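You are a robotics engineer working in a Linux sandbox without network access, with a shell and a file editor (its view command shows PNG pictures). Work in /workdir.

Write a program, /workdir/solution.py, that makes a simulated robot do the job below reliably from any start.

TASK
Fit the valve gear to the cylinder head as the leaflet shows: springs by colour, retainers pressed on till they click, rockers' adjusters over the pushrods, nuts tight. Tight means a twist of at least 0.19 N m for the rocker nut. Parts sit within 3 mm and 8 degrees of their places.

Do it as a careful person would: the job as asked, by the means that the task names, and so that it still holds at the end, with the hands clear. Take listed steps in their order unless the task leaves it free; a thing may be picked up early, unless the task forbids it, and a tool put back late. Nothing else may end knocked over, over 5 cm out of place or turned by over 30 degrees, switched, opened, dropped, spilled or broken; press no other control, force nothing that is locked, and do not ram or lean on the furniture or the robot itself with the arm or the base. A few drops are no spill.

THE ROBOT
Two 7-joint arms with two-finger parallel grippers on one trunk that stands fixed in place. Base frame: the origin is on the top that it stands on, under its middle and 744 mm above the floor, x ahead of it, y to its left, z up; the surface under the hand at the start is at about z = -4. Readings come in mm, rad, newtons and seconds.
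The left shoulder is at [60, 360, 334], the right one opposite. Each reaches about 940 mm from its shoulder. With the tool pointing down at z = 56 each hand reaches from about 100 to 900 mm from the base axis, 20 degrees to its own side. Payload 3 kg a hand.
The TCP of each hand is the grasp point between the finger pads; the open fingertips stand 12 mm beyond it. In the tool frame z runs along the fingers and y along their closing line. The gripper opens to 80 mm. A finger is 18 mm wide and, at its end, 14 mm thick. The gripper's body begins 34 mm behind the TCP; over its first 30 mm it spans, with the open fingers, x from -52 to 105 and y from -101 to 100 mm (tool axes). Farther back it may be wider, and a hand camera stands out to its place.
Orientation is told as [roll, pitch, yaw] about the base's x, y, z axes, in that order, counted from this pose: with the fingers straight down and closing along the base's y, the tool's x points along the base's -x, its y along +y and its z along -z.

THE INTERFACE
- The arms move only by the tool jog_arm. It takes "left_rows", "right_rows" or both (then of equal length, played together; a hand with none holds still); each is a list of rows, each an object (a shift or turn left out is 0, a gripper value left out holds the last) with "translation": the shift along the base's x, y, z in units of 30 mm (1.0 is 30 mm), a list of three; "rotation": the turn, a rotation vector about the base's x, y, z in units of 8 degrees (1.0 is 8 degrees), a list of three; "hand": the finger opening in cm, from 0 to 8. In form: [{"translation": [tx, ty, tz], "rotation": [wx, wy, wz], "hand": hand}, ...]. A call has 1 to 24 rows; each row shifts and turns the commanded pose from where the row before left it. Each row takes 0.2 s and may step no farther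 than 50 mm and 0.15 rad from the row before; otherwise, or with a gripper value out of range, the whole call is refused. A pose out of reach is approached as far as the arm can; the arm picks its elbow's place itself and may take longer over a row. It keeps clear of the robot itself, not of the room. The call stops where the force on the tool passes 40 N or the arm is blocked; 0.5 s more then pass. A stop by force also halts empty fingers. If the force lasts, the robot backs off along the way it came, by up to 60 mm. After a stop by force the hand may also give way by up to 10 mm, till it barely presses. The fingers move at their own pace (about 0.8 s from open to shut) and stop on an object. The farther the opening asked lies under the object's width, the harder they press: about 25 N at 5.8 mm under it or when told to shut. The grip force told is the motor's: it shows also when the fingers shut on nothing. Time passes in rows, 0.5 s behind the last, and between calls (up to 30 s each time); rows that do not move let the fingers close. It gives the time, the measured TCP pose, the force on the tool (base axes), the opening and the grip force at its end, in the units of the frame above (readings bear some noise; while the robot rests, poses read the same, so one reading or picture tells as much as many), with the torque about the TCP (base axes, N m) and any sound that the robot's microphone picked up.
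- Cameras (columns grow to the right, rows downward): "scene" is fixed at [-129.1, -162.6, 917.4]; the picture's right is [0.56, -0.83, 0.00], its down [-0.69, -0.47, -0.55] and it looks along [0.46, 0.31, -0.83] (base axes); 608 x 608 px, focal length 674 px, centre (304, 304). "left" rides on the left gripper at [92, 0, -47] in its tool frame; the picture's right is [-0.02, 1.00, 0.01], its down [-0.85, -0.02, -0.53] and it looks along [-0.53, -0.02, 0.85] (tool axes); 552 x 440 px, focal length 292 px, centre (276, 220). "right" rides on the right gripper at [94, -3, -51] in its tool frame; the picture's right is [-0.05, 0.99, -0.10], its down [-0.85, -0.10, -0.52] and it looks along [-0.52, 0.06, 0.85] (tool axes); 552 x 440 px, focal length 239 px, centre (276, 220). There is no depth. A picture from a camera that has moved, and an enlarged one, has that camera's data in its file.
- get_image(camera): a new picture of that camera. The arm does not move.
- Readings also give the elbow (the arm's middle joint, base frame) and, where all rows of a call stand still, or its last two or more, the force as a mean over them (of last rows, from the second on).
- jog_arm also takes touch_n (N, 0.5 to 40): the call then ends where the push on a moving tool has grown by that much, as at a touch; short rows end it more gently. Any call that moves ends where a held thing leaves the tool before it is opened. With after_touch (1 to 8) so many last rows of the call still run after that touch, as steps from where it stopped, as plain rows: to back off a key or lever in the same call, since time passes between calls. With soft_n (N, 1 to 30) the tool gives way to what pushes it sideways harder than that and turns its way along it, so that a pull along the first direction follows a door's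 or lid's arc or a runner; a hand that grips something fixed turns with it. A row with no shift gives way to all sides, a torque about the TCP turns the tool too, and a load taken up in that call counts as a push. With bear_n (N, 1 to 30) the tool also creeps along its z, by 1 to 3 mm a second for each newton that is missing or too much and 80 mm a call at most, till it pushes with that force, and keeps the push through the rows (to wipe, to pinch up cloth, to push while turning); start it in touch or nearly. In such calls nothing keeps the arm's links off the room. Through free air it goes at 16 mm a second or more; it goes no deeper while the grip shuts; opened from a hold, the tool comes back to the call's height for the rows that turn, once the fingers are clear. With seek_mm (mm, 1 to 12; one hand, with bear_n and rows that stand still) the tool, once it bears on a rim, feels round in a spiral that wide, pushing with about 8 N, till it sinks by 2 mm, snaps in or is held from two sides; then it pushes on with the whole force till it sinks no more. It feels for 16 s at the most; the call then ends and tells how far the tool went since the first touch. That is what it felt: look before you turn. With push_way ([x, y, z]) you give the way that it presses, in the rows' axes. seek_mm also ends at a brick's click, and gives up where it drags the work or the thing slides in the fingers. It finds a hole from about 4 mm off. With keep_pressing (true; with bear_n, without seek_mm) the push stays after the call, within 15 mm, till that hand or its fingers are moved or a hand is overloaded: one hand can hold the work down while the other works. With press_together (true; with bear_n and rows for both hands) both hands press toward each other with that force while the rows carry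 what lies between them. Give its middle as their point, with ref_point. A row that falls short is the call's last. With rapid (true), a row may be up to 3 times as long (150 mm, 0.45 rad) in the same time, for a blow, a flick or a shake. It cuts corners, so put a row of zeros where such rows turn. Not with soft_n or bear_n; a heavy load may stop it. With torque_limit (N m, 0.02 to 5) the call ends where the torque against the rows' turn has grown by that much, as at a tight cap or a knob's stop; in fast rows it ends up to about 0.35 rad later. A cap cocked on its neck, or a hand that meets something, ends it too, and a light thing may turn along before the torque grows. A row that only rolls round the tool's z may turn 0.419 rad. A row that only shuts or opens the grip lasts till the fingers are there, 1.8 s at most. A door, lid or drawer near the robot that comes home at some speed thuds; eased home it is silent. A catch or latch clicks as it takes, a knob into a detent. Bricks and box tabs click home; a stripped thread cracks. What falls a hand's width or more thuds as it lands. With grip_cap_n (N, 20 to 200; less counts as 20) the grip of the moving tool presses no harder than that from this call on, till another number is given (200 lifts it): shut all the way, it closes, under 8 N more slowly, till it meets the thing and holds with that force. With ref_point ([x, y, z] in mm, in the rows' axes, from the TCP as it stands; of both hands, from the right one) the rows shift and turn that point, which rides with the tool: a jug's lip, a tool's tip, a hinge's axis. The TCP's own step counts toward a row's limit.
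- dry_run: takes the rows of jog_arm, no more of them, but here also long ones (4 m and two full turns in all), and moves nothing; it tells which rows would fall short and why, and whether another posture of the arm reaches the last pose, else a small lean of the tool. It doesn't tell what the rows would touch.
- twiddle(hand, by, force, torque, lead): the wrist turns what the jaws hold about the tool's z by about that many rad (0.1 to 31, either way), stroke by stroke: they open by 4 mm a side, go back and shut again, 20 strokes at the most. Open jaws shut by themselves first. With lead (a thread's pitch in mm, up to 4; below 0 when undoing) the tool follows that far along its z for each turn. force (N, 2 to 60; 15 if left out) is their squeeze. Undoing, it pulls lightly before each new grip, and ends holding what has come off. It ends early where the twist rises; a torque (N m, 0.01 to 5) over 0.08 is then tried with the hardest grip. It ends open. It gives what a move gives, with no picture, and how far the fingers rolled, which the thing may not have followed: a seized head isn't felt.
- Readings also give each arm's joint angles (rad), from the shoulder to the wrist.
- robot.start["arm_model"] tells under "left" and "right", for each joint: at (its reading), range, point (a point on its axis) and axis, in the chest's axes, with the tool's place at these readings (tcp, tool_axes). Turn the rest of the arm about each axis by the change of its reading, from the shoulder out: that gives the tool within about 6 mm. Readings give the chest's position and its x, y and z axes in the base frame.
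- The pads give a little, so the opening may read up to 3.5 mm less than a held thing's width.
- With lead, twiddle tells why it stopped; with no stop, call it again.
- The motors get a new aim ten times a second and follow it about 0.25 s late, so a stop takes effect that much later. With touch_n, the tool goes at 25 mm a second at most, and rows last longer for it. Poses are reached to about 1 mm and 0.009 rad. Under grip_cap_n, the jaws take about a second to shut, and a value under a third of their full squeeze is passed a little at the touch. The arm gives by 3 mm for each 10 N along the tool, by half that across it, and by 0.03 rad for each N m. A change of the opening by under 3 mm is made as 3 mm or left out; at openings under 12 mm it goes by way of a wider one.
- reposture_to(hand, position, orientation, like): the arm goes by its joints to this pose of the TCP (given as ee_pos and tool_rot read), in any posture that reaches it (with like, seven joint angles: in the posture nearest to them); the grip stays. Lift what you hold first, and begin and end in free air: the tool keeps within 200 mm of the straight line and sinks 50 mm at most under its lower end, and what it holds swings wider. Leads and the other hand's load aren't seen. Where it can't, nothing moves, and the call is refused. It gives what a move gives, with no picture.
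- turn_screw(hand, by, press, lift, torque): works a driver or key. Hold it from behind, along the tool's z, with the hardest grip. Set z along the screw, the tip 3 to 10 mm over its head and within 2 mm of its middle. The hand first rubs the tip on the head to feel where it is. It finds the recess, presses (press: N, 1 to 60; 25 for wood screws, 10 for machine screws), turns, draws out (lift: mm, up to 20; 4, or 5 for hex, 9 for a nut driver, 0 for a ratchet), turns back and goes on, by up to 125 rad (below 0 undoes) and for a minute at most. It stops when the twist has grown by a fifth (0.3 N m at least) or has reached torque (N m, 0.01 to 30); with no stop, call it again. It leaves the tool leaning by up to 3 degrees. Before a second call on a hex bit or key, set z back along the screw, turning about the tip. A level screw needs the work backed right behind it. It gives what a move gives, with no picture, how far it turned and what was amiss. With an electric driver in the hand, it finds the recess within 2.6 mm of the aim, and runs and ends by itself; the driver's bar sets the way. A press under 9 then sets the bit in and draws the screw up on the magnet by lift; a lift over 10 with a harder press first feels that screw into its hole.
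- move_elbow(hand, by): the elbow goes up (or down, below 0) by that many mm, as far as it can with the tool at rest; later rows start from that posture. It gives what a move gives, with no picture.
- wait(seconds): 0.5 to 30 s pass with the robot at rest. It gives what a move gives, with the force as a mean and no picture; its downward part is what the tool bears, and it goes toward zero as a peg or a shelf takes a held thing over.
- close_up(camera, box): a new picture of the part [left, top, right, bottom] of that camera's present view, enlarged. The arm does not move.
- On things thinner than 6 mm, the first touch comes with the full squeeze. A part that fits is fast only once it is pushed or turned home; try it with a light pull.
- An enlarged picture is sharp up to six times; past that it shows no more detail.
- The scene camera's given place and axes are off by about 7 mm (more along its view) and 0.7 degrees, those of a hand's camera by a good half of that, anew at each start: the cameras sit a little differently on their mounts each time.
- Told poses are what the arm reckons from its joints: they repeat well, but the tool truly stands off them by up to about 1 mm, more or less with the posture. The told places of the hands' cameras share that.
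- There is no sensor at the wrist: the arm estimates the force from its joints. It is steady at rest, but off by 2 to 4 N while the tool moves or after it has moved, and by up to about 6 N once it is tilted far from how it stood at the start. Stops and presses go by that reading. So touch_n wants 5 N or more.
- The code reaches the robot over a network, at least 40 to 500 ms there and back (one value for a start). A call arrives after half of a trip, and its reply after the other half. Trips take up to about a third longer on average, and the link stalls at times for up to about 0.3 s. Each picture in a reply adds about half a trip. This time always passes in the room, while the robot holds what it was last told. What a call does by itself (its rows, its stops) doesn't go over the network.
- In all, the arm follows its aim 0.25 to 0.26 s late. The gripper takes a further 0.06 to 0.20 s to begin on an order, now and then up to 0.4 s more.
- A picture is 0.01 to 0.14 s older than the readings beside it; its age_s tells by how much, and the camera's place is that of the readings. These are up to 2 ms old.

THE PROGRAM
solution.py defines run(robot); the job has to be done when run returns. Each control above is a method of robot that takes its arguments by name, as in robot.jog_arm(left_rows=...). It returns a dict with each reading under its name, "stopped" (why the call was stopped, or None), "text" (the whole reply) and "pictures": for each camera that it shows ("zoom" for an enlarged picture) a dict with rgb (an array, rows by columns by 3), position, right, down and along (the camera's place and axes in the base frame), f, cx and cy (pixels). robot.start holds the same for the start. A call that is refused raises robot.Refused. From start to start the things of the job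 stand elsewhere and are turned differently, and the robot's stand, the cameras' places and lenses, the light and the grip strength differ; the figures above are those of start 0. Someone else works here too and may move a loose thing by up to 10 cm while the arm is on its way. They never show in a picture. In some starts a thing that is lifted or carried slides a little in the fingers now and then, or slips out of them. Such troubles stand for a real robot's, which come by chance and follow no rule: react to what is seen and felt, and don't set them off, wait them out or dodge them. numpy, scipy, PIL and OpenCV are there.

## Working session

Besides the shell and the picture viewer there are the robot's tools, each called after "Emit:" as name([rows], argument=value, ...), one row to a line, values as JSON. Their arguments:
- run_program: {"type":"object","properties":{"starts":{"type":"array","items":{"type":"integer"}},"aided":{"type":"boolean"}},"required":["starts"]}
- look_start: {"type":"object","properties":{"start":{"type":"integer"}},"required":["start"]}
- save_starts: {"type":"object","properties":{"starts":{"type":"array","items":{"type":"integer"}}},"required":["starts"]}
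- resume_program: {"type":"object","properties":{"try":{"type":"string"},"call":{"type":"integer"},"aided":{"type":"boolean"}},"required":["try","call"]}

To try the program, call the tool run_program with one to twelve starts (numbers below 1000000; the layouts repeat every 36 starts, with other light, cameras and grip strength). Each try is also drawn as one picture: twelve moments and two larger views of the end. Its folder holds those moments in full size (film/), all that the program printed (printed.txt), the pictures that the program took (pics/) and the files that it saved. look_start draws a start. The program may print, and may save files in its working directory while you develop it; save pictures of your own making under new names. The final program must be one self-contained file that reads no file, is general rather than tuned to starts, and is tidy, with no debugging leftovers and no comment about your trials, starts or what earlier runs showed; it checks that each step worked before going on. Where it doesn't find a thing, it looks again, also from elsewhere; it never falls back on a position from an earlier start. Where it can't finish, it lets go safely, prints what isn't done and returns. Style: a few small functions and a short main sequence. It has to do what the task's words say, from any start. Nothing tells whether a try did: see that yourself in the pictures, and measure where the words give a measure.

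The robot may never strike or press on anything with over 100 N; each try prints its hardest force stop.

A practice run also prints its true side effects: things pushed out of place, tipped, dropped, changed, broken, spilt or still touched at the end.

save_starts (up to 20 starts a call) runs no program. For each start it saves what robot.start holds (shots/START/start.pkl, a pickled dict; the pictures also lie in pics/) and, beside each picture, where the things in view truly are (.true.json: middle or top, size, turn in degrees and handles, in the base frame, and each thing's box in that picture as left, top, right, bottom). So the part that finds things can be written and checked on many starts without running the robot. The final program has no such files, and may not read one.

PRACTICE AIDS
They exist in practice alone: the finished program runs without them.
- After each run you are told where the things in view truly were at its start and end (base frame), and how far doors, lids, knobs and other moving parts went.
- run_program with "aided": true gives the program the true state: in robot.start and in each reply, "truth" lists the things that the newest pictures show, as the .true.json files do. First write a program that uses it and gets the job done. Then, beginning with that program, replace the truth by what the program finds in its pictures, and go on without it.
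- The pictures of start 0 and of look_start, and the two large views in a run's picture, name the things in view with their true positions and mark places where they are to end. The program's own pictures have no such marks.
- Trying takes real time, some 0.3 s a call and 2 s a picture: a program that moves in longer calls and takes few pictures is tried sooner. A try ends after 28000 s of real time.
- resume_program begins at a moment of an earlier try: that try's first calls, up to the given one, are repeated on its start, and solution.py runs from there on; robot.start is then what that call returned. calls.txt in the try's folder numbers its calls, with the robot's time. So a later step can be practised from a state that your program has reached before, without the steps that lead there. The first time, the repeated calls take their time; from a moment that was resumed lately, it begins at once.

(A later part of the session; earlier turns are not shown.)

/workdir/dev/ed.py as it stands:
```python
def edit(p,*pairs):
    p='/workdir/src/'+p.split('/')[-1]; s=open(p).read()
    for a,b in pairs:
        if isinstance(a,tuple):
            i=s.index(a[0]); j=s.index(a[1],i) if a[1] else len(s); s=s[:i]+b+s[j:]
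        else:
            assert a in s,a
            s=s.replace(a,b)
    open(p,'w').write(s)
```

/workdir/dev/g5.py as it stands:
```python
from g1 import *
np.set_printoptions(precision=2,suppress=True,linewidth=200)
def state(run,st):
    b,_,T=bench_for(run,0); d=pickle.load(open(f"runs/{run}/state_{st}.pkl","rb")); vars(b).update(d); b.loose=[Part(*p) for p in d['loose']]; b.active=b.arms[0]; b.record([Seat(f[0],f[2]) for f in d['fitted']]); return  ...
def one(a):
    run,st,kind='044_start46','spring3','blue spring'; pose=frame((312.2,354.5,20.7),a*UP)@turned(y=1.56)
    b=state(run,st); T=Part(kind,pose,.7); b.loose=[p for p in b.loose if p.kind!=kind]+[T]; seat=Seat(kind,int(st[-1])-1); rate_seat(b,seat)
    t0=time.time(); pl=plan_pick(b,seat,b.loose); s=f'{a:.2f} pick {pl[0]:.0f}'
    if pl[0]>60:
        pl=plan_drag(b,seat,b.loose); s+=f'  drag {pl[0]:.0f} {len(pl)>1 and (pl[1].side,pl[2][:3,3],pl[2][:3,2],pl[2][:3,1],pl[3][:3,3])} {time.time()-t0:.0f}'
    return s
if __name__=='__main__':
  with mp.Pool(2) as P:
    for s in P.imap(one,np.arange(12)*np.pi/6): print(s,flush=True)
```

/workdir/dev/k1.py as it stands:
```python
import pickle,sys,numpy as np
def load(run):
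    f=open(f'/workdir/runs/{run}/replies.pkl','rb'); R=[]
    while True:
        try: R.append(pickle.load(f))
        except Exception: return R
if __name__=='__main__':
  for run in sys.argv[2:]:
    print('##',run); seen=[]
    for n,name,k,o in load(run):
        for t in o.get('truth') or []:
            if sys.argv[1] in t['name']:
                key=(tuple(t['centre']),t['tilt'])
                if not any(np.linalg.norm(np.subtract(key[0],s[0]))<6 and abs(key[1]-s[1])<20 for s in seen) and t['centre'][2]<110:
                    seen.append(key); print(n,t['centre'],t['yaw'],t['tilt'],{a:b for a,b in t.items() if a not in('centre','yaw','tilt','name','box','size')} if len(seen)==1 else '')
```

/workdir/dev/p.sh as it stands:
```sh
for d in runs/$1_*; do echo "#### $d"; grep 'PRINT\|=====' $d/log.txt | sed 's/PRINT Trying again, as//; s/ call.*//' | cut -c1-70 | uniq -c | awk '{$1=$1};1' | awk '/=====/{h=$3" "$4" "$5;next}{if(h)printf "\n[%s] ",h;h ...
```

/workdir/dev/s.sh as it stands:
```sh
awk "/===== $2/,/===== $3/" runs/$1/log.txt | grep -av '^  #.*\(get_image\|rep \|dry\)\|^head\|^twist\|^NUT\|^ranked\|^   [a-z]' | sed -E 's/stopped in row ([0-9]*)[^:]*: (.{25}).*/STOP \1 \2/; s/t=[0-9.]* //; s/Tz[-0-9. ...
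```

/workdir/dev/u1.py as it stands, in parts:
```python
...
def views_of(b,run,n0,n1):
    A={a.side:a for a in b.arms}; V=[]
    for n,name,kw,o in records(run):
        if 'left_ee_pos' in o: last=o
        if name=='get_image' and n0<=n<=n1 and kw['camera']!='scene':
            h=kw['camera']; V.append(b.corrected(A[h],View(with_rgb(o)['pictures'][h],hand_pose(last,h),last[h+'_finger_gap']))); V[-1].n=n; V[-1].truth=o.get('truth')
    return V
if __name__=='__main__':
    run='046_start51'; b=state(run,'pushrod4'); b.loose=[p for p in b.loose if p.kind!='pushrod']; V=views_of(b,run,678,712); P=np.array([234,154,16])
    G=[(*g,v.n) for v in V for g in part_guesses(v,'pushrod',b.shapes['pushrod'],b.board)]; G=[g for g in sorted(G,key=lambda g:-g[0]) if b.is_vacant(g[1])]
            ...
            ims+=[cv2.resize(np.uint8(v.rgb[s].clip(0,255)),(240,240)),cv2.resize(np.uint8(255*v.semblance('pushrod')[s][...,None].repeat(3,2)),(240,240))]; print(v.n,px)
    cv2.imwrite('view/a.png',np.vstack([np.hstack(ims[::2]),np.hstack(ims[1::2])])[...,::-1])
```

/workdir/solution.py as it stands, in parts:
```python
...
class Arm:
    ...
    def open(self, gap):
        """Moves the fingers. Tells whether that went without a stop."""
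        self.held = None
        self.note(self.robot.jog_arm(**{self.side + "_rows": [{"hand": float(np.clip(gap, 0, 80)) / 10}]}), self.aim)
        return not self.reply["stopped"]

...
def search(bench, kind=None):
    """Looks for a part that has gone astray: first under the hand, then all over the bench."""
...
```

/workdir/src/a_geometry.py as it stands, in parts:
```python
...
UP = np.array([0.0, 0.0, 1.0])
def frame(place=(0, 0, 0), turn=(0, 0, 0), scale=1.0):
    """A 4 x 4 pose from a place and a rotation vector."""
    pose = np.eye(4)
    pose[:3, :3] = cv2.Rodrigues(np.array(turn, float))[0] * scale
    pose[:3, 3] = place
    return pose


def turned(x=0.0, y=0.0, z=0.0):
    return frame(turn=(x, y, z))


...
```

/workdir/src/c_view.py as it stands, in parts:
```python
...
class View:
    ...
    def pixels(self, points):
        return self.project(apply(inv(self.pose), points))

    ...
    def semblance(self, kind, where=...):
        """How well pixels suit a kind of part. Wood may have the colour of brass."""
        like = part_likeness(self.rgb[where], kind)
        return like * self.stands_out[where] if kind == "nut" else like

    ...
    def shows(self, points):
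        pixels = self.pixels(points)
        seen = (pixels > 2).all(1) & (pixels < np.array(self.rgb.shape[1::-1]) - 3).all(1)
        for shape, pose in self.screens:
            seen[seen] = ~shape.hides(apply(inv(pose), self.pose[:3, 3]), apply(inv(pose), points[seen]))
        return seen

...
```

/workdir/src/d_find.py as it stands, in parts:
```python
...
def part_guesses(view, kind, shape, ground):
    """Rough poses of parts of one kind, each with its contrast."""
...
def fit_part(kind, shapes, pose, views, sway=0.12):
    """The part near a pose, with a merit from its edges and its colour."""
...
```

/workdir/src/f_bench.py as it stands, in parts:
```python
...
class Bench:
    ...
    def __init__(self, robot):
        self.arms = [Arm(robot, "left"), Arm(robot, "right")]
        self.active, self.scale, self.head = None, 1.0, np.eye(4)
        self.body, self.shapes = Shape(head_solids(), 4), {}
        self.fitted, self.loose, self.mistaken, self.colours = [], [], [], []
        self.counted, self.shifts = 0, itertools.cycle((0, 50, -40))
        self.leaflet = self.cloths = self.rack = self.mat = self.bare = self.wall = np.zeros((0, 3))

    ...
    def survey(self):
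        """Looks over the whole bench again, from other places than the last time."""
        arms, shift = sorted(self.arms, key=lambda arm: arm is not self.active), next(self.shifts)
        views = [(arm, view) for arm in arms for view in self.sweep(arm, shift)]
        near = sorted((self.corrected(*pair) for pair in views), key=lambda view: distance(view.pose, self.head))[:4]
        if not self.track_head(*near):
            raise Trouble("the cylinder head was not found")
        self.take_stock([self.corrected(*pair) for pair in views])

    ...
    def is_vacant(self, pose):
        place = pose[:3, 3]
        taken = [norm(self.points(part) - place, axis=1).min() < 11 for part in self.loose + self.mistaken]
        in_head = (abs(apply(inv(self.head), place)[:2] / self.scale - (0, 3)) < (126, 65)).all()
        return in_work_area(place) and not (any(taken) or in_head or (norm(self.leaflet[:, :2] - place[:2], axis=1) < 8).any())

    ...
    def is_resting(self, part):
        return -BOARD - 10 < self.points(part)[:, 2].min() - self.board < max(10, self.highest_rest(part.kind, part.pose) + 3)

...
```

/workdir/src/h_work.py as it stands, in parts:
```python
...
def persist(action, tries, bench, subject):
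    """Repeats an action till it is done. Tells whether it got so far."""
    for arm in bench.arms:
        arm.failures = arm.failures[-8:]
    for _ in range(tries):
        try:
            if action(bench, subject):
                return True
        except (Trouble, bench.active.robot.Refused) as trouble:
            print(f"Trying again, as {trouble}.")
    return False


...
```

```bash
cd /workdir; sh dev/p.sh 047 | cut -c1-220; for r in 047_start60 047_start57 047_start58 047_start59; do echo "## $r"; awk '/===== pushrod 1/,/===== rocker/' runs/$r/log.txt | grep -a '^PICK\|^SET\|^PRINT\|^rests\|^found push\|^=====\|^DRAG\|^drag' | cut -c1-140 | head -48; done
```

```text
#### runs/047_start57
[pushrod 1 ] 1 PRINT CHAOS pushrod [436. -66. 147.] 1 the part slipped out of the fingers. 1 PRINT CHAOS pushrod [ 436. -104. 148.] 1 the part slipped out of the fingers. 
[pushrod 3 ] 1 the grip missed. 
[pushrod 4 ] 1 no free way was found. 1 the part was not where it had been seen. 
#### runs/047_start58
[pushrod 1 ] 1 PRINT CHAOS pushrod [374. 70. 149.] 1 the part slipped out of the fingers. 1 PRINT CHAOS pushrod [443. 28. 149.] 1 the part slipped out of the fingers. 
[pushrod 3 ] 1 the part has tilted in the fingers. 1 the part was not where it had been seen. 
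[pushrod 4 ] 2 stopped in row 8 (right hand): the force on the tool changed by as mu 1 stopped in row 8 (left hand): the force on the tool changed by as muc 1 the part was not where it had been seen. 
#### runs/047_start59
[pushrod 1 ] 1 PRINT CHAOS pushrod [397. 261. 151.] 1 the part slipped out of the fingers. 1 PRINT CHAOS pushrod [302. 123. 151.] 1 the part slipped out of the fingers. 
[pushrod 4 ] 1 the grip missed. 
#### runs/047_start60
[pushrod 1 ] 1 PRINT CHAOS pushrod [440. -46. 150.] 1 the part slipped out of the fingers. 1 PRINT CHAOS pushrod [448. -78. 150.] 1 the part slipped out of the fingers. 
[pushrod 3 ] 1 the part was not where it had been seen. 
[pushrod 4 ] 6 no free way was found. 1 PRINT FAIL 
## 047_start60
===== pushrod 1 call 152 t 308.0
PICK pushrod 1 right [428.23 207.8   48.64] lean 0.0 hand z [0. 0. 1.] gap 24 held [ -0.     0.   -30.41] 0.0
PRINT CHAOS pushrod [440. -46. 150.]
PRINT Trying again, as the part slipped out of the fingers.
found pushrod [419.42 -20.7   15.57] 0.83
PICK pushrod 1 right [422.78 258.6   48.55] lean 0.0 hand z [0. 0. 1.] gap 24 held [  0.    -0.   -30.41] 0.0
PRINT CHAOS pushrod [448. -78. 150.]
PRINT Trying again, as the part slipped out of the fingers.
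found pushrod [138.16 251.6   14.26] 0.46
PICK pushrod 1 right [417.   309.3   48.75] lean 0.0 hand z [0. 0. 1.] gap 24 held [  0.     0.   -30.41] 0.0
===== pushrod 2 call 223 t 441.1
PICK pushrod 2 left [411.53 360.26  48.66] lean 0.0 hand z [0. 0. 1.] gap 24 held [ -0.     0.   -30.41] 0.0
===== pushrod 3 call 260 t 502.8
PICK pushrod 3 right [138.16 251.6   14.26] lean 1.51 hand z [ 0.28 -0.09  0.96] gap 46 held [ 22.69  -0.   -15.09] 1.33
PRINT Trying again, as the part was not where it had been seen.
found pushrod [426.16 -16.09  18.12] 0.72
PICK pushrod 3 right [426.16 -16.09  18.12] lean 1.51 hand z [0. 0. 1.] gap 24 held [-24.37   0.    -7.42] 1.51
SET DOWN pushrod 3 [ 442.14 -161.76   26.38] 1.22
rests [ 439.66 -160.58   14.91] 1.57 0.71
PICK pushrod 3 right [ 439.66 -160.58   14.91] lean 1.57 hand z [ 0.29 -0.05  0.96] gap 46 held [ 22.19   0.   -16.85] 1.27
SET DOWN pushrod 3 [ 418.1  -354.     43.16] 0.0
rests [ 418.44 -354.12   42.89] 0.0 0.56
PICK pushrod 3 right [ 418.44 -354.12   42.89] lean 0.0 hand z [0. 0. 1.] gap 24 held [  0.     0.   -30.41] 0.0
===== pushrod 4 call 405 t 772.4
drag? inf inf
PRINT Trying again, as no free way was found.
drag? inf inf
PRINT Trying again, as no free way was found.
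found pushrod [ 573.91 -185.22   13.9 ] 0.45
drag? inf inf
PRINT Trying again, as no free way was found.
found pushrod [ 533.49 -156.14   15.83] 0.46
drag? inf inf
PRINT Trying again, as no free way was found.
drag? inf inf
PRINT Trying again, as no free way was found.
found pushrod [522.94 268.46  12.74] 0.46
drag? inf inf
PRINT Trying again, as no free way was found.
PRINT FAIL
found pushrod [ 407.09 -172.16   47.03] 0.43
===== rocker 2 call 911 t 1720.3
## 047_start57
===== pushrod 1 call 151 t 337.8
PICK pushrod 1 right [419.34 203.78  44.19] lean 0.0 hand z [0. 0. 1.] gap 24 held [  0.     0.   -29.48] 0.0
PRINT CHAOS pushrod [436. -66. 147.]
PRINT Trying again, as the part slipped out of the fingers.
found pushrod [433.56 -37.77  12.85] 0.85
PICK pushrod 1 right [411.08 156.27  42.77] lean 0.0 hand z [0. 0. 1.] gap 24 held [  0.     0.   -29.48] 0.0
PRINT CHAOS pushrod [ 436. -104.  148.]
PRINT Trying again, as the part slipped out of the fingers.
found pushrod [422.49 -79.49  13.03] 0.8
PICK pushrod 1 right [428.77 251.42  43.46] lean 0.0 hand z [0. 0. 1.] gap 24 held [  0.     0.   -29.48] 0.0
===== pushrod 2 call 221 t 476.5
PICK pushrod 2 right [437.7  299.4   43.63] lean 0.0 hand z [0. 0. 1.] gap 24 held [  0.     0.   -29.48] 0.0
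===== pushrod 3 call 251 t 526.4
drag? 160.0 inf
PICK pushrod 3 right [422.49 -79.49  13.03] lean 1.56 hand z [ 0.05 -0.04  1.  ] gap 44 held [-23.27   0.    -9.78] 1.49
SET DOWN pushrod 3 [ 441.79 -312.     30.49] 0.91
rests [ 442.79 -311.58   15.09] 1.56 0.55
PICK pushrod 3 right [ 442.79 -311.58   15.09] lean 1.56 hand z [-0.01  0.76  0.65] gap 24 held [-10.7    0.   -27.77] 0.73
PRINT Trying again, as the grip missed.
found pushrod [ 450.16 -324.8    14.2 ] 0.78
PICK pushrod 3 right [ 450.16 -324.8    14.2 ] lean 1.54 hand z [-0.01  0.72  0.7 ] gap 24 held [-12.48   0.   -26.59] 0.74
SET DOWN pushrod 3 [ 441.9  -258.     38.84] 0.06
rests [ 442.18 -260.38   39.82] 0.0 0.56
PICK pushrod 3 right [ 442.18 -260.38   39.82] lean 0.0 hand z [0. 0. 1.] gap 24 held [ -0.     0.   -29.48] 0.0
===== pushrod 4 call 351 t 711.1
drag? inf inf
PRINT Trying again, as no free way was found.
found pushrod [433.75 -38.52  12.88] 0.71
drag? inf 61.9
DRAG pushrod right [433.75 -38.52  12.88] by [-24.27 -17.63   0.  ] hand [438.77 -43.55  32.26] [-0.11  0.11  0.99]
found pushrod [420.37 -54.84  15.21] 0.85
drag? 129.4 inf
PICK pushrod 4 right [420.37 -54.84  15.21] lean 1.47 hand z [ 0.01 -0.15  0.99] gap 24 held [23.1  -0.   -9.43] 1.52
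SET DOWN pushrod 4 [ 442.03 -312.     39.22] 0.0
rests [ 442.98 -301.61   42.73] 0.0 0.37
PICK pushrod 4 right [ 442.98 -301.61   42.73] lean 0.0 hand z [0. 0. 1.] gap 24 held [  0.    -0.   -29.48] 0.0
found pushrod [ 442.07 -323.43   14.37] 0.76
PRINT Trying again, as the part was not where it had been seen.
PICK pushrod 4 right [ 442.07 -323.43   14.37] lean 1.5 hand z [-0.    0.72  0.7 ] gap 24 held [-13.34   0.   -25.68] 0.7
SET DOWN pushrod 4 [ 441.97 -258.     39.51] 0.08
rests [ 441.47 -261.7    39.88] 0.0 0.56
PICK pushrod 4 right [ 441.47 -261.7    39.88] lean 0.0 hand z [0. 0. 1.] gap 24 held [  0.     0.   -29.48] 0.0
===== rocker 2 call 502 t 992.1
## 047_start58
===== pushrod 1 call 149 t 314.0
PICK pushrod 1 left [415.5  140.45  49.61] lean 0.0 hand z [0. 0. 1.] gap 25 held [  0.     0.   -30.83] 0.0
PRINT CHAOS pushrod [374.  70. 149.]
PRINT Trying again, as the part slipped out of the fingers.
found pushrod [382.51  40.59  15.22] 0.83
PICK pushrod 1 left [425.04  88.48  48.59] lean 0.0 hand z [0. 0. 1.] gap 25 held [ -0.     0.   -30.83] 0.0
PRINT CHAOS pushrod [443.  28. 149.]
PRINT Trying again, as the part slipped out of the fingers.
found pushrod [432.98   0.13  15.21] 0.83
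PICK pushrod 1 left [406.72 192.11  49.8 ] lean 0.0 hand z [0. 0. 1.] gap 25 held [  0.     0.   -30.83] 0.0
===== pushrod 2 call 220 t 435.3
PICK pushrod 2 left [398.02 243.94  49.58] lean 0.0 hand z [0. 0. 1.] gap 25 held [ -0.    -0.   -30.83] 0.0
===== pushrod 3 call 250 t 482.4
PICK pushrod 3 left [432.98   0.13  15.21] lean 1.55 hand z [0.1  0.28 0.96] gap 25 held [ 22.8   -0.   -16.27] 1.25
SET DOWN pushrod 3 [316.02 240.01  43.68] 0.0
rests [315.89 240.98  40.69] 0.0 0.54
PICK pushrod 3 right [316.3  240.29  42.88] lean 0.0 hand z [0. 0. 1.] gap 25 held [  0.     0.   -30.83] 0.0
PRINT Trying again, as the part has tilted in the fingers.
SET DOWN pushrod 3 [ 489.89 -257.93   43.69] 0.0
rests [ 496.87 -260.79   46.36] 0.0 0.1
found pushrod [ 484.65 -269.5    14.67] 0.67
PICK pushrod 3 right [ 484.65 -269.5    14.67] lean 1.54 hand z [-0.14 -0.26  0.96] gap 25 held [ 22.88   0.   -16.01] 1.24
SET DOWN pushrod 3 [ 514.01 -312.     43.68] 0.0
rests [ 514.01 -305.98   36.72] 0.0 0.36
PICK pushrod 3 right [ 513.94 -305.84   41.9 ] lean 0.0 hand z [0. 0. 1.] gap 25 held [ -0.     0.   -30.83] 0.0
found pushrod [ 526.27 -327.85   14.26] 0.75
PRINT Trying again, as the part was not where it had been seen.
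PICK pushrod 3 right [ 526.27 -327.85   14.26] lean 1.55 hand z [-0.39  0.6   0.7 ] gap 25 held [-13.38   0.   -27.61] 0.75
SET DOWN pushrod 3 [ 489.88 -210.     43.69] 0.0
rests [ 490.06 -211.92   41.85] 0.0 0.54
PICK pushrod 3 left [ 490.06 -212.01   41.9 ] lean 0.0 hand z [0. 0. 1.] gap 25 held [ -0.     0.   -30.83] 0.0
===== pushrod 4 call 413 t 775.4
drag? 149.1 inf
PICK pushrod 4 right [382.51  40.59  15.22] lean 1.55 hand z [-0.25  0.36  0.9 ] gap 41 held [-20.61   0.   -20.39] 1.1
PRINT Trying again, as stopped in row 8 (right hand): the force on the tool changed by as much as was asked; the commanded pose now lies on 
drag? 134.3 59.0
DRAG pushrod right [382.14  41.1   16.51] by [ 9.27 28.53  0.  ] hand [379.35  40.35  38.29] [0.42 0.11 0.9 ]
PRINT Trying again, as stopped in row 8 (right hand): the force on the tool changed by as much as was asked; the commanded pose now lies on 
drag? 134.3 59.2
DRAG pushrod left [382.14  41.1   16.51] by [ 9.27 28.53  0.  ] hand [379.35  40.35  38.29] [0.42 0.11 0.9 ]
PRINT Trying again, as stopped in row 8 (left hand): the force on the tool changed by as much as was asked; the commanded pose now lies on t
drag? 133.3 59.5
DRAG pushrod left [382.14  41.1   16.51] by [ 9.27 28.53  0.  ] hand [379.11  45.5   37.7 ] [0.29 0.08 0.96]
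found pushrod [381.45  49.57  15.25] 0.82
drag? 127.3 inf
PICK pushrod 4 right [381.45  49.57  15.25] lean 1.55 hand z [-0.17  0.24  0.96] gap 41 held [-22.82   0.   -16.23] 1.25
SET DOWN pushrod 4 [ 489.95 -258.03   40.48] 0.61
rests [ 491.4  -257.51   43.05] 0.0 0.23
## 047_start59
===== pushrod 1 call 147 t 288.9
PICK pushrod 1 left [367.24 180.03  47.26] lean 0.0 hand z [0. 0. 1.] gap 24 held [  0.     0.   -29.51] 0.0
PRINT CHAOS pushrod [397. 261. 151.]
PRINT Trying again, as the part slipped out of the fingers.
found pushrod [407.02 233.47  16.26] 0.78
PICK pushrod 1 left [382.1  133.49  46.96] lean 0.0 hand z [0. 0. 1.] gap 24 held [ -0.     0.   -29.51] 0.0
PRINT CHAOS pushrod [302. 123. 151.]
PRINT Trying again, as the part slipped out of the fingers.
found pushrod [306.48  94.59  19.79] 0.85
PICK pushrod 1 left [396.35  87.87  48.64] lean 0.0 hand z [0. 0. 1.] gap 24 held [  0.     0.   -29.51] 0.0
===== pushrod 2 call 219 t 403.5
PICK pushrod 2 left [352.48 226.21  47.19] lean 0.0 hand z [0. 0. 1.] gap 24 held [ -0.     0.   -29.51] 0.0
===== pushrod 3 call 249 t 448.8
PICK pushrod 3 left [306.48  94.59  19.79] lean 1.44 hand z [-0.03  0.15  0.99] gap 24 held [ 22.56  -0.   -12.61] 1.29
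SET DOWN pushrod 3 [268.    90.01  43.19] 0.1
rests [269.2   86.12  37.82] 0.0 0.15
found pushrod [239.4   74.31  18.35] 0.63
PICK pushrod 3 left [407.02 233.47  16.26] lean 1.55 hand z [-0.07  0.29  0.96] gap 18 held [ 21.4    0.   -16.37] 1.25
SET DOWN pushrod 3 [237.97 215.98  42.86] 0.0
rests [237.67 216.06  42.21] 0.0 0.58
PICK pushrod 3 right [237.67 216.06  42.21] lean 0.0 hand z [0. 0. 1.] gap 24 held [ -0.     0.   -29.51] 0.0
===== pushrod 4 call 349 t 621.7
PICK pushrod 4 right [239.4   74.31  18.35] lean 1.48 hand z [-0.15 -0.02  0.99] gap 43 held [ 21.47   0.   -20.47] 1.32
PRINT Trying again, as the grip missed.
found pushrod [238.86  79.85  17.87] 0.73
PICK pushrod 4 right [238.86  79.85  17.87] lean 1.55 hand z [0. 0. 1.] gap 24 held [23.5   0.   -7.07] 1.55
SET DOWN pushrod 4 [ 465.99 -432.     43.22] 0.16
rests [ 465.27 -432.34   44.24] 0.0 0.5
PICK pushrod 4 right [ 465.27 -432.34   44.24] lean 0.0 hand z [0. 0. 1.] gap 24 held [ -0.    -0.   -29.51] 0.0
===== rocker 2 call 428 t 753.9
```

```bash
cd /workdir; for r in runs/047_* runs/046_* runs/044_*; do echo $r $(stat -c '%y' $r/solution.py $r/cal.pkl $r/log.txt $r/film.png | cut -c12-19); done
cat > dev/final.py <<'E'
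import glob,re,ast
s=''.join(open(f).read() for f in sorted(glob.glob('/workdir/src/*.py')))
s=''.join(l for l in s.splitlines(True) if not l.rstrip().endswith('# dev'))
ast.parse(s); open('/workdir/solution.py','w').write(s.rstrip()+'\n')
print(len(s.splitlines()),'lines',[l for l in s.splitlines() if re.search(r'(?<![.\w])(log|open|nut_yaw)\(|dev\b|truth|pickle',l)])
E
python3 dev/final.py; python3 -c "
import solution; print(solution.run)"; head -30 solution.py; grep -n 'print(' solution.py
```

```text
runs/047_start57 22:05:34 22:09:44 22:40:08 00:00:00
runs/047_start58 22:05:33 22:09:41 22:39:29 00:00:00
runs/047_start59 22:05:33 22:09:39 22:37:44 00:00:00
runs/047_start60 22:05:32 22:09:36 22:50:09 00:00:00
runs/046_start40 19:35:32 19:41:31 20:53:06 00:00:00
runs/046_start42 19:35:54 19:43:21 20:52:03 00:00:00
runs/046_start45 19:35:29 19:42:28 20:52:40 00:00:00
runs/046_start46 19:35:54 19:45:24 21:33:18 00:00:00
runs/046_start51 19:35:30 19:43:31 21:33:18 00:00:00
runs/046_start54 19:36:00 19:43:24 20:49:26 00:00:00
runs/046_start55 19:35:57 19:42:51 20:52:13 00:00:00
runs/046_start56 19:35:29 19:42:20 20:51:49 00:00:00
runs/044_start39 17:40:26 17:46:13 19:07:21 00:00:00
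runs/044_start46 17:40:48 17:48:44 18:01:49 00:00:00
runs/044_start49 17:40:22 17:45:49 18:53:38 00:00:00
runs/044_start50 17:40:23 17:45:56 18:05:05 00:00:00
runs/044_start52 17:40:51 17:46:14 18:41:28 00:00:00
runs/044_start53 17:40:50 17:46:08 19:09:17 00:00:00
runs/044_start63 17:40:53 17:46:34 18:42:25 00:00:00
runs/044_start65 17:40:21 17:45:54 18:53:53 00:00:00
1843 lines ['    def open(self, gap):']
<function run at 0x7febcab0be20>
"""Fits the valve gear to the cylinder head: springs, retainers, pushrods, rockers and nuts.

Models of the head and the parts are fitted to the edges in the hand cameras' pictures. A part that
lies badly, or that the other arm has to fit, is first stood up on a free spot of the mat.
"""
import contextlib
import copy
import heapq
import itertools

import cv2
import numpy as np
from numpy.linalg import inv, norm
from scipy import ndimage
from scipy.spatial import ConvexHull, cKDTree
from scipy.spatial.transform import Rotation

# ---------------------------------------------------------------- geometry

UP = np.array([0.0, 0.0, 1.0])


def frame(place=(0, 0, 0), turn=(0, 0, 0), scale=1.0):
    """A 4 x 4 pose from a place and a rotation vector."""
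    pose = np.eye(4)
    pose[:3, :3] = cv2.Rodrigues(np.array(turn, float))[0] * scale
    pose[:3, 3] = place
    return pose


1750:        print(f"Not done: {seat} is on its seat, but may not be fast.")
1798:            print(f"Trying again, as {trouble}.")
1815:            print(f"Looking again, as {trouble}.")
1839:        print(f"Stopped, as {trouble}. Not done:", ", ".join(f"{step} {n}" for step, n in left))
1843:        print(f"The hand could not be parked: {trouble}")
```

```bash
cd /workdir/dev; python3 - <<'E'
from ed import edit
edit('f_bench.py',('self.counted, self.shifts = 0, itertools','self.counted, self.surveys, self.shifts = 0, 0, itertools'),
('''        arms, shift = sorted(self.arms, key=lambda arm: arm is not self.active), next(self.shifts)
''','''        self.surveys += 1
        arms, shift = sorted(self.arms, key=lambda arm: arm is not self.active), next(self.shifts)
'''))
edit('h_work.py',('''    """Repeats an action till it is done. Tells whether it got so far."""
''','''    """Repeats an action till it is done, or till looking round no longer helps. Tells whether it got done."""
    bench.surveys = 0
'''),('''            print(f"Trying again, as {trouble}.")
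''','''            if bench.surveys > 6:
                break
            print(f"Trying again, as {trouble}.")
'''))
E
cd ..; printf 'def run(robot):\n    pass\n' > solution.py; python3 dev/k1.py pushrod 047_start60 | tail -22
```

```text
170 [419.0, -21.0, 16.0] -141.0 90 
186 [423.0, 259.0, 81.0] -85.0 1 
191 [425.0, -16.0, 16.0] -141.0 90 
191 [482.0, -54.0, 6.0] -177.0 92 
192 [498.0, -53.0, 4.0] 1.0 90 
207 [417.0, 310.0, 81.0] -144.0 1 
214 [333.0, 81.0, 100.0] -74.0 1 
216 [333.0, 81.0, 94.0] -74.0 1 
217 [333.0, 81.0, 68.0] -74.0 0 
244 [411.0, 361.0, 82.0] 30.0 0 
251 [336.0, 28.0, 99.0] -103.0 0 
254 [335.0, 28.0, 68.0] -103.0 1 
336 [425.0, -16.0, 47.0] -141.0 90 
343 [442.0, -162.0, 42.0] -106.0 68 
344 [442.0, -162.0, 25.0] -108.0 72 
345 [439.0, -160.0, 16.0] -120.0 90 
362 [439.0, -161.0, 47.0] -98.0 90 
370 [417.0, -354.0, 59.0] 112.0 179 
371 [418.0, -354.0, 43.0] 112.0 179 
389 [418.0, -354.0, 75.0] 112.0 179 
396 [337.0, -26.0, 98.0] -110.0 179 
399 [337.0, -25.0, 68.0] -110.0 180 
```

Emit:
resume_program(try="047_start59", call=1, aided=true)

```text
start 59: the program ran to its end; ended at 1 s after 0 calls; force stops 0; side effects: none; picture: runs/048_start59/film.png
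truly, at the start (base frame, mm): cylinder head middle [312.0, -104.0, 68.0], turned -71.0 degrees; red valve spring middle [347.0, 91.0, 28.0], turned -158.0 degrees; pushrod middle [353.0, 227.0, 49.0], turned 86.0 degrees; rocker arm middle [440.0, -261.0, 22.0], turned 28.0 degrees; blue valve spring middle [309.0, 158.0, 28.0], turned -74.0 degrees; pushrod middle [367.0, 180.0, 49.0], turned 20.0 degrees; rocker arm middle [353.0, -355.0, 22.0], turned 80.0 degrees; blue valve spring middle [321.0, 52.0, 28.0], turned -117.0 degrees; pushrod middle [382.0, 134.0, 49.0], turned -6.0 degrees; rocker arm middle [268.0, -492.0, 22.0], turned -31.0 degrees; red valve spring middle [297.0, 219.0, 28.0], turned 114.0 degrees; pushrod middle [397.0, 88.0, 49.0], turned -146.0 degrees; rocker arm middle [371.0, -503.0, 22.0], turned -176.0 degrees; spring retainer middle [108.0, 134.0, 4.0], turned 120.0 degrees; rocker nut middle [246.0, -328.0, 20.0], turned 43.0 degrees; spring retainer middle [211.0, 163.0, 15.0], turned -20.0 degrees
truly, at the end (base frame, mm): cylinder head middle [312.0, -104.0, 68.0], turned -71.0 degrees; red valve spring middle [347.0, 91.0, 28.0], turned -158.0 degrees; pushrod middle [353.0, 227.0, 49.0], turned 86.0 degrees; rocker arm middle [440.0, -261.0, 22.0], turned 28.0 degrees; blue valve spring middle [309.0, 158.0, 28.0], turned -74.0 degrees; pushrod middle [367.0, 180.0, 49.0], turned 20.0 degrees; rocker arm middle [353.0, -355.0, 22.0], turned 80.0 degrees; blue valve spring middle [321.0, 52.0, 28.0], turned -117.0 degrees; pushrod middle [382.0, 134.0, 49.0], turned -6.0 degrees; rocker arm middle [268.0, -492.0, 22.0], turned -31.0 degrees; red valve spring middle [297.0, 219.0, 28.0], turned 114.0 degrees; pushrod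 middle [397.0, 88.0, 49.0], turned -146.0 degrees; rocker arm middle [371.0, -503.0, 22.0], turned -176.0 degrees; spring retainer middle [108.0, 134.0, 4.0], turned 120.0 degrees; rocker nut middle [246.0, -328.0, 20.0], turned 43.0 degrees; spring retainer middle [211.0, 163.0, 15.0], turned -20.0 degrees
```

```bash
cd /workdir; python3 dev/mk.py; python3 dev/final.py
```

```text
LINT name nut_yaw
LINT global grind_tight nut_yaw
LINT global tighten nut_yaw
1847 lines ['    def open(self, gap):']
```

```bash
cd /workdir; grep -n 'surveys' src/*.py; wc -l solution.py; for r in 047_start57 047_start58 047_start59; do echo "## $r"; awk '/^SET DOWN pushrod/,/^rests/' runs/$r/log.txt | grep -a '^SET\|^held\|^rests\|touch_n\|TRUE' | sed -E 's/stopped in row ([0-9]*)[^:]*: (.{15}).*/STOP \1/; s/t=[0-9.]* //; s/Tz[-0-9.]* //' | cut -c1-130; done | head -120
```

```text
src/f_bench.py:33:        self.counted, self.surveys, self.shifts = 0, 0, itertools.cycle((0, 50, -40))
src/f_bench.py:135:        self.surveys += 1
src/h_work.py:419:    bench.surveys = 0
src/h_work.py:427:            if bench.surveys > 6:
1847 solution.py
## 047_start57
SET DOWN pushrod 3 [ 441.79 -312.     30.49] 0.91
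     TRUE ([442.0, -313.0, 206.0], -138.0, 54)
held [-23.32   0.51  -9.86] [ 1.   -0.    0.04] [0.52 0.54]
  #275 jog r {'touch_n': 12} [442.3, -288.6, 36.3] [0.002, 0.698, 1.574] F[1.0, -0.1, -0.9] g10.6/28.7
  #276 jog r {'touch_n': 5} [441.9, -287.7, 23.3] [0.002, 0.698, 1.574] F[-0.1, 0.1, -1.3] g10.6/28.7 STOP 9
     TRUE ([443.0, -322.0, 13.0], -179.0, 90)
     TRUE ([443.0, -322.0, 13.0], -179.0, 90)
rests [ 442.79 -311.58   15.09] 1.56 0.55
SET DOWN pushrod 3 [ 441.9  -258.     38.84] 0.06
     TRUE ([442.0, -258.0, 170.0], -168.0, 176)
held [ -9.19   0.06 -29.75] [ 0.7  -0.    0.71] [0.53 0.53]
  #316 jog r {'touch_n': 12} [442.5, -269.0, 81.3] [0.0, -0.703, 1.574] F[1.7, -1.0, -0.2] g10.4/28.6
  #317 jog r {'touch_n': 5} [442.4, -269.3, 68.2] [-0.002, -0.694, 1.576] F[1.5, -1.2, 1.1] g10.4/29.6 STOP 9
     TRUE ([442.0, -261.0, 39.0], -168.0, 180)
     TRUE ([442.0, -261.0, 39.0], -168.0, 180)
rests [ 442.18 -260.38   39.82] 0.0 0.56
SET DOWN pushrod 4 [ 442.03 -312.     39.22] 0.0
     TRUE ([442.0, -300.0, 170.0], 52.0, 152)
held [ 18.39  -0.01 -22.38] [-0.81 -0.    0.59] [0.75 0.75]
  #432 jog r {'touch_n': 12} [442.1, -305.7, 81.9] [-0.005, 0.932, 1.569] F[0.4, -1.4, -1.2] g10.6/28.9
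  #433 jog r {'touch_n': 5} [442.0, -305.8, 65.3] [-0.005, 0.932, 1.569] F[0.7, -1.6, -0.7] g10.6/29.2 STOP 10
     TRUE ([442.0, -323.0, 13.0], 0.0, 90)
     TRUE ([442.0, -323.0, 13.0], 0.0, 90)
rests [ 442.98 -301.61   42.73] 0.0 0.37
SET DOWN pushrod 4 [ 441.97 -258.     39.51] 0.08
     TRUE ([442.0, -259.0, 169.0], -56.0, 4)
held [-10.6    0.05 -29.5 ] [0.71 0.   0.7 ] [0.55 0.55]
  #465 jog r {'touch_n': 12} [442.2, -268.3, 82.4] [-0.002, -0.702, 1.574] F[1.8, -0.4, 0.4] g10.7/28.5
  #466 jog r {'touch_n': 5} [442.1, -268.6, 68.7] [-0.002, -0.702, 1.574] F[1.2, -0.3, 0.3] g10.7/29.0 STOP 10
     TRUE ([441.0, -261.0, 39.0], -56.0, 0)
     TRUE ([441.0, -261.0, 39.0], -56.0, 0)
rests [ 441.47 -261.7    39.88] 0.0 0.56
## 047_start58
SET DOWN pushrod 3 [316.02 240.01  43.68] 0.0
     TRUE ([330.0, 233.0, 187.0], 65.0, 180)
held [ 25.41   0.09 -18.09] [-0.96  0.    0.29] [0.47 0.51]
  #271 jog l {'touch_n': 12} [321.1, 232.7, 85.9] [-0.005, 1.267, -1.051] F[0.2, 2.2, 4.6] g11.4/37.0
  #272 jog l {'touch_n': 5} [321.5, 232.2, 70.1] [-0.003, 1.267, -1.051] F[0.3, 1.2, 5.7] g11.4/37.0 STOP 10
     TRUE ([316.0, 240.0, 43.0], 65.0, 180)
     TRUE ([316.0, 240.0, 43.0], 65.0, 180)
rests [315.89 240.98  40.69] 0.0 0.54
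SET DOWN pushrod 3 [ 489.89 -257.93   43.69] 0.0
     TRUE ([496.0, -250.0, 183.0], 12.0, 161)
held [ -1.72   0.25 -28.09] [-0.01 -0.    1.  ] [0.32 0.54]
  #312 jog r {'touch_n': 12} [489.8, -257.3, 79.1] [-0.002, -0.328, 1.049] F[-1.1, 0.1, 0.6] g11.7/37.0
  #313 jog r {'touch_n': 5} [490.1, -257.8, 72.2] [-0.002, -0.328, 1.049] F[-0.9, -0.1, 0.5] g11.7/37.0 STOP 6
     TRUE ([481.0, -276.0, 15.0], -28.0, 90)
     TRUE ([481.0, -276.0, 15.0], -28.0, 90)
rests [ 496.87 -260.79   46.36] 0.0 0.1
SET DOWN pushrod 3 [ 514.01 -312.     43.68] 0.0
     TRUE ([509.0, -305.0, 175.0], 70.0, 161)
held [ 20.08   0.01 -23.31] [-0.81  0.    0.59] [0.57 0.57]
  #338 jog r {'touch_n': 12} [510.8, -305.8, 89.3] [0.003, 0.932, 2.098] F[1.8, 4.1, -2.2] g11.2/37.2
  #339 jog r {'touch_n': 5} [510.5, -306.2, 79.7] [0.003, 0.932, 2.098] F[1.6, 4.0, -1.8] g11.2/37.1 STOP 7
     TRUE ([527.0, -328.0, 15.0], 34.0, 90)
     TRUE ([527.0, -328.0, 15.0], 34.0, 90)
rests [ 514.01 -305.98   36.72] 0.0 0.36
SET DOWN pushrod 3 [ 489.88 -210.     43.69] 0.0
     TRUE ([491.0, -210.0, 184.0], -35.0, 5)
held [-12.83  -0.13 -27.23] [0.64 0.   0.77] [0.63 0.63]
  #371 jog r {'touch_n': 12} [489.8, -217.2, 86.7] [0.0, -0.686, 1.569] F[-0.6, -0.4, 0.4] g11.7/36.8
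  #372 jog r {'touch_n': 5} [490.5, -217.4, 71.7] [-0.002, -0.686, 1.569] F[-2.9, -1.6, 1.2] g11.7/37.2 STOP 10
     TRUE ([491.0, -213.0, 43.0], -35.0, 0)
     TRUE ([491.0, -213.0, 43.0], -35.0, 0)
rests [ 490.06 -211.92   41.85] 0.0 0.54
SET DOWN pushrod 4 [ 489.95 -258.03   40.48] 0.61
     TRUE ([491.0, -260.0, 184.0], -9.0, 146)
held [-24.95   0.25 -16.42] [ 0.98 -0.    0.22] [0.56 0.56]
  #495 jog r {'touch_n': 12} [486.9, -252.7, 84.6] [0.0, -0.696, 2.093] F[-2.9, -1.6, -0.5] g11.2/37.7
  #496 jog r {'touch_n': 5} [486.9, -252.1, 69.4] [0.0, -0.696, 2.093] F[-3.3, -1.9, 0.3] g11.2/37.1 STOP 10
     TRUE ([480.0, -242.0, 15.0], 32.0, 90)
     TRUE ([480.0, -242.0, 15.0], 32.0, 90)
rests [ 491.4  -257.51   43.05] 0.0 0.23
SET DOWN pushrod 4 [ 514.02 -311.99   43.68] 0.0
     TRUE ([510.0, -303.0, 184.0], 76.0, 20)
held [ 20.27  -0.03 -26.62] [-0.8 -0.   0.6] [0.31 0.57]
  #523 jog r {'touch_n': 12} [509.4, -304.0, 87.1] [0.003, 0.924, 2.096] F[1.1, 4.1, -0.4] g11.2/37.1
  #524 jog r {'touch_n': 5} [510.0, -303.3, 72.7] [-0.002, 0.93, 2.093] F[1.0, 3.0, -0.1] g11.2/38.0 STOP 10
     TRUE ([524.0, -328.0, 15.0], 28.0, 90)
     TRUE ([524.0, -328.0, 15.0], 28.0, 90)
rests [ 514.53 -305.55   48.53] 0.0 0.35
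SET DOWN pushrod 4 [ 442.07 -257.88   43.68] 0.0
     TRUE ([443.0, -258.0, 186.0], 10.0, 180)
held [ 22.84   0.11 -17.03] [-0.95 -0.    0.3 ] [0.5 0.5]
  #563 jog r {'touch_n': 12} [449.6, -262.2, 84.4] [-0.002, 1.264, -0.524] F[-1.8, -0.5, -1.6] g11.2/36.8
  #564 jog r {'touch_n': 5} [449.3, -262.8, 70.2] [-0.002, 1.264, -0.522] F[-2.3, -0.8, -0.3] g11.2/36.9 STOP 10
     TRUE ([442.0, -258.0, 43.0], 10.0, 180)
     TRUE ([442.0, -258.0, 43.0], 10.0, 180)
rests [ 441.24 -257.66   41.24] 0.0 0.49
## 047_start59
SET DOWN pushrod 3 [268.    90.01  43.19] 0.1
     TRUE ([269.0, 91.0, 176.0], 129.0, 172)
held [ 24.15   0.01 -14.94] [-0.99 -0.    0.15] [0.76 0.77]
  #274 jog l {'touch_n': 12} [274.1, 93.9, 84.1] [0.003, 1.277, 0.529] F[2.0, 0.5, 1.7] g10.4/26.1
  #275 jog l {'touch_n': 5} [274.1, 93.8, 69.7] [-0.01, 1.276, 0.51] F[2.6, -1.5, 2.7] g10.4/26.0 STOP 10
     TRUE ([239.0, 74.0, 17.0], 119.0, 90)
     TRUE ([239.0, 74.0, 17.0], 119.0, 90)
rests [269.2   86.12  37.82] 0.0 0.15
SET DOWN pushrod 3 [237.97 215.98  42.86] 0.0
     TRUE ([290.0, 173.0, 175.0], 40.0, 179)
held [ 18.4   -0.03 -27.58] [-0.82 -0.    0.58] [0.48 0.78]
  #307 jog l {'touch_n': 12} [241.8, 208.9, 84.7] [0.002, 1.265, -1.046] F[2.3, -0.6, 1.2] g10.6/25.9
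  #308 jog l {'touch_n': 5} [242.4, 208.1, 70.2] [0.0, 1.267, -1.047] F[1.3, -0.5, 2.0] g10.6/25.8 STOP 10
     TRUE ([238.0, 216.0, 43.0], 40.0, 180)
     TRUE ([238.0, 216.0, 43.0], 40.0, 180)
rests [237.67 216.06  42.21] 0.0 0.58
SET DOWN pushrod 4 [ 465.99 -432.     43.22] 0.16
     TRUE ([466.0, -436.0, 175.0], -78.0, 5)
held [ 23.58   0.08 -14.36] [-0.98  0.    0.21] [0.24 0.67]
  #391 jog r {'touch_n': 12} [466.2, -428.4, 83.3] [0.012, 1.281, 1.583] F[3.3, 0.1, -1.0] g10.4/26.1
  #392 jog r {'touch_n': 5} [466.6, -429.1, 73.0] [0.012, 1.285, 1.583] F[2.5, 0.5, -0.1] g10.4/26.1 STOP 8
     TRUE ([465.0, -433.0, 43.0], -78.0, 0)
     TRUE ([465.0, -433.0, 43.0], -78.0, 0)
rests [ 465.27 -432.34   44.24] 0.0 0.5
```

```bash
cd /workdir; grep -an 'get_image\|^stock\|^found pushrod\|=====' runs/047_start60/log.txt | awk '/pushrod 4/{p=1} p' | head -58| tr '\n' ' ' | sed 's/get_image//g; s/[0-9]*: *//g' | cut -c1-700; cat > dev/u6.py <<'E'
from u1 import *
run='047_start60'; b=state(run,'pushrod4'); b.loose=[p for p in b.loose if p.kind!='pushrod']; V=views_of(b,run,410,450); P=np.array([498,-53,4])
T=frame(P,np.radians(1)*UP)@turned(x=np.pi/2); q=fit_part('pushrod',b.shapes,T,V); print('true',q.place,q.merit,b.is_vacant(T),b.is_resting(q),norm(b.leaflet[:,:2]-P[:2],axis=1).min())
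G=[(*g,v.n) for v in V for g in part_guesses(v,'pushrod',b.shapes['pushrod'],b.board)]; G=sorted(G,key=lambda g:-g[0])
for i,(c,p,n) in enumerate(G):
    if norm((p[:3,3]-P)[:2])<30: q=fit_part('pushrod',b.shapes,p,V); print(i,round(c,2),p[:3,3],p[:3,2],n,'->',q.place,round(q.merit,2))
ims=[]
for v in V:
    px=v.pixels(P[None])[0].astype(int)
    if v.shows(P[None])[0] and len(ims)<12:
        a=np.maximum(px-60,0); s=np.s_[a[1]:a[1]+120,a[0]:a[0]+120]
        ims+=[cv2.resize(np.uint8(v.rgb[s].clip(0,255)),(200,200)),cv2.resize(np.uint8(255*v.semblance('pushrod')[s][...,None].repeat(3,2)),(200,200))]
cv2.imwrite('view/a.png',np.vstack([np.hstack(ims[::2]),np.hstack(ims[1::2])])[...,::-1])
E
export OMP_NUM_THREADS=1 OPENBLAS_NUM_THREADS=1; python3 dev/u6.py
```

```text
===== pushrod 4 call 405 t 772.4 #411  r #413  r #415  r #417  r #419  r #421  r #423  r #425  r #433  l #435  l #437  l #439  l #441  l #443  l #445  l #447  l stock ['red spring', 'blue spring', 'blue spring', 'red spring']  #450  l #456  l #458  l #460  l #462  l #464  l #466  l #468  l #470  l #476  r #478  r #480  r #482  r #484  r #486  r #488  r #490  r stock ['red spring', 'blue spring', 'blue spring', 'red spring']  #496  r #498  r #500  r #502  r #504  r #506  r #508  r #510  r #516  l #518  l #520  l #522  l #524  l #526  l #528  l #530  l stock ['red spring', 'blue spring', 'blue spring', 'red spring']  #533  l found pushrod [ 573.91 -185.22   13.9 ] 0.45 #539  l #541  l #543  l 
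true [500.25 -53.78   4.32] 0.48198815464354305 False True 3.605551275463989
168 0.47 [498.   -61.12  47.18] [0. 0. 1.] 447 -> [497.14 -63.67  45.49] 0.03
171 0.47 [480.95 -51.78  47.18] [0. 0. 1.] 445 -> [480.48 -52.25  45.67] 0.13
227 0.44 [483.66 -71.05  47.18] [0. 0. 1.] 423 -> [482.43 -72.19  45.69] 0.16
239 0.43 [483.34 -29.42  47.18] [0. 0. 1.] 423 -> [482.01 -29.98  45.29] 0.14
320 0.4 [498.77 -75.39  47.18] [0. 0. 1.] 447 -> [497.29 -76.74  45.58] 0.06
347 0.38 [497.22 -44.98  15.63] [ 0. -1.  0.] 443 -> [497.74 -46.54  11.82] 0.32
369 0.37 [485.82 -42.68  47.18] [0. 0. 1.] 423 -> [483.75 -41.84  47.61] 0.12
371 0.37 [491.36 -49.52  15.63] [ 0. -1.  0.] 450 -> [489.86 -50.06  15.49] 0.19
373 0.37 [515.21 -61.89  47.18] [0. 0. 1.] 445 -> [513.64 -61.89  48.73] 0.16
382 0.37 [491.36 -49.52  15.63] [ 0. -1.  0.] 450 -> [489.86 -50.06  15.49] 0.19
398 0.36 [496.19 -48.65  15.63] [ 0. -1.  0.] 443 -> [497.97 -52.12  11.7 ] 0.42
415 0.36 [478.39 -66.55  47.18] [0. 0. 1.] 421 -> [478.11 -64.77  46.84] 0.18
440 0.35 [496.1  -49.05  15.63] [ 0. -1.  0.] 445 -> [497.96 -52.14  11.72] 0.42
485 0.34 [498.44 -51.98  47.18] [0. 0. 1.] 425 -> [498.21 -53.39  47.02] 0.04
500 0.33 [493.78 -45.37  15.63] [ 0. -1.  0.] 441 -> [497.63 -46.77  11.99] 0.32
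503 0.33 [513.75 -56.05  47.18] [0. 0. 1.] 443 -> [513.9  -55.07  47.56] 0.11
510 0.33 [514.51 -71.66  47.18] [0. 0. 1.] 443 -> [514.67 -71.75  46.97] 0.17
530 0.3 [498.66 -41.97  47.18] [0. 0. 1.] 441 -> [500.64 -43.12  45.12] 0.03
571 0.25 [497.57 -57.41  47.18] [0. 0. 1.] 441 -> [497.61 -56.49  47.42] 0.03
```

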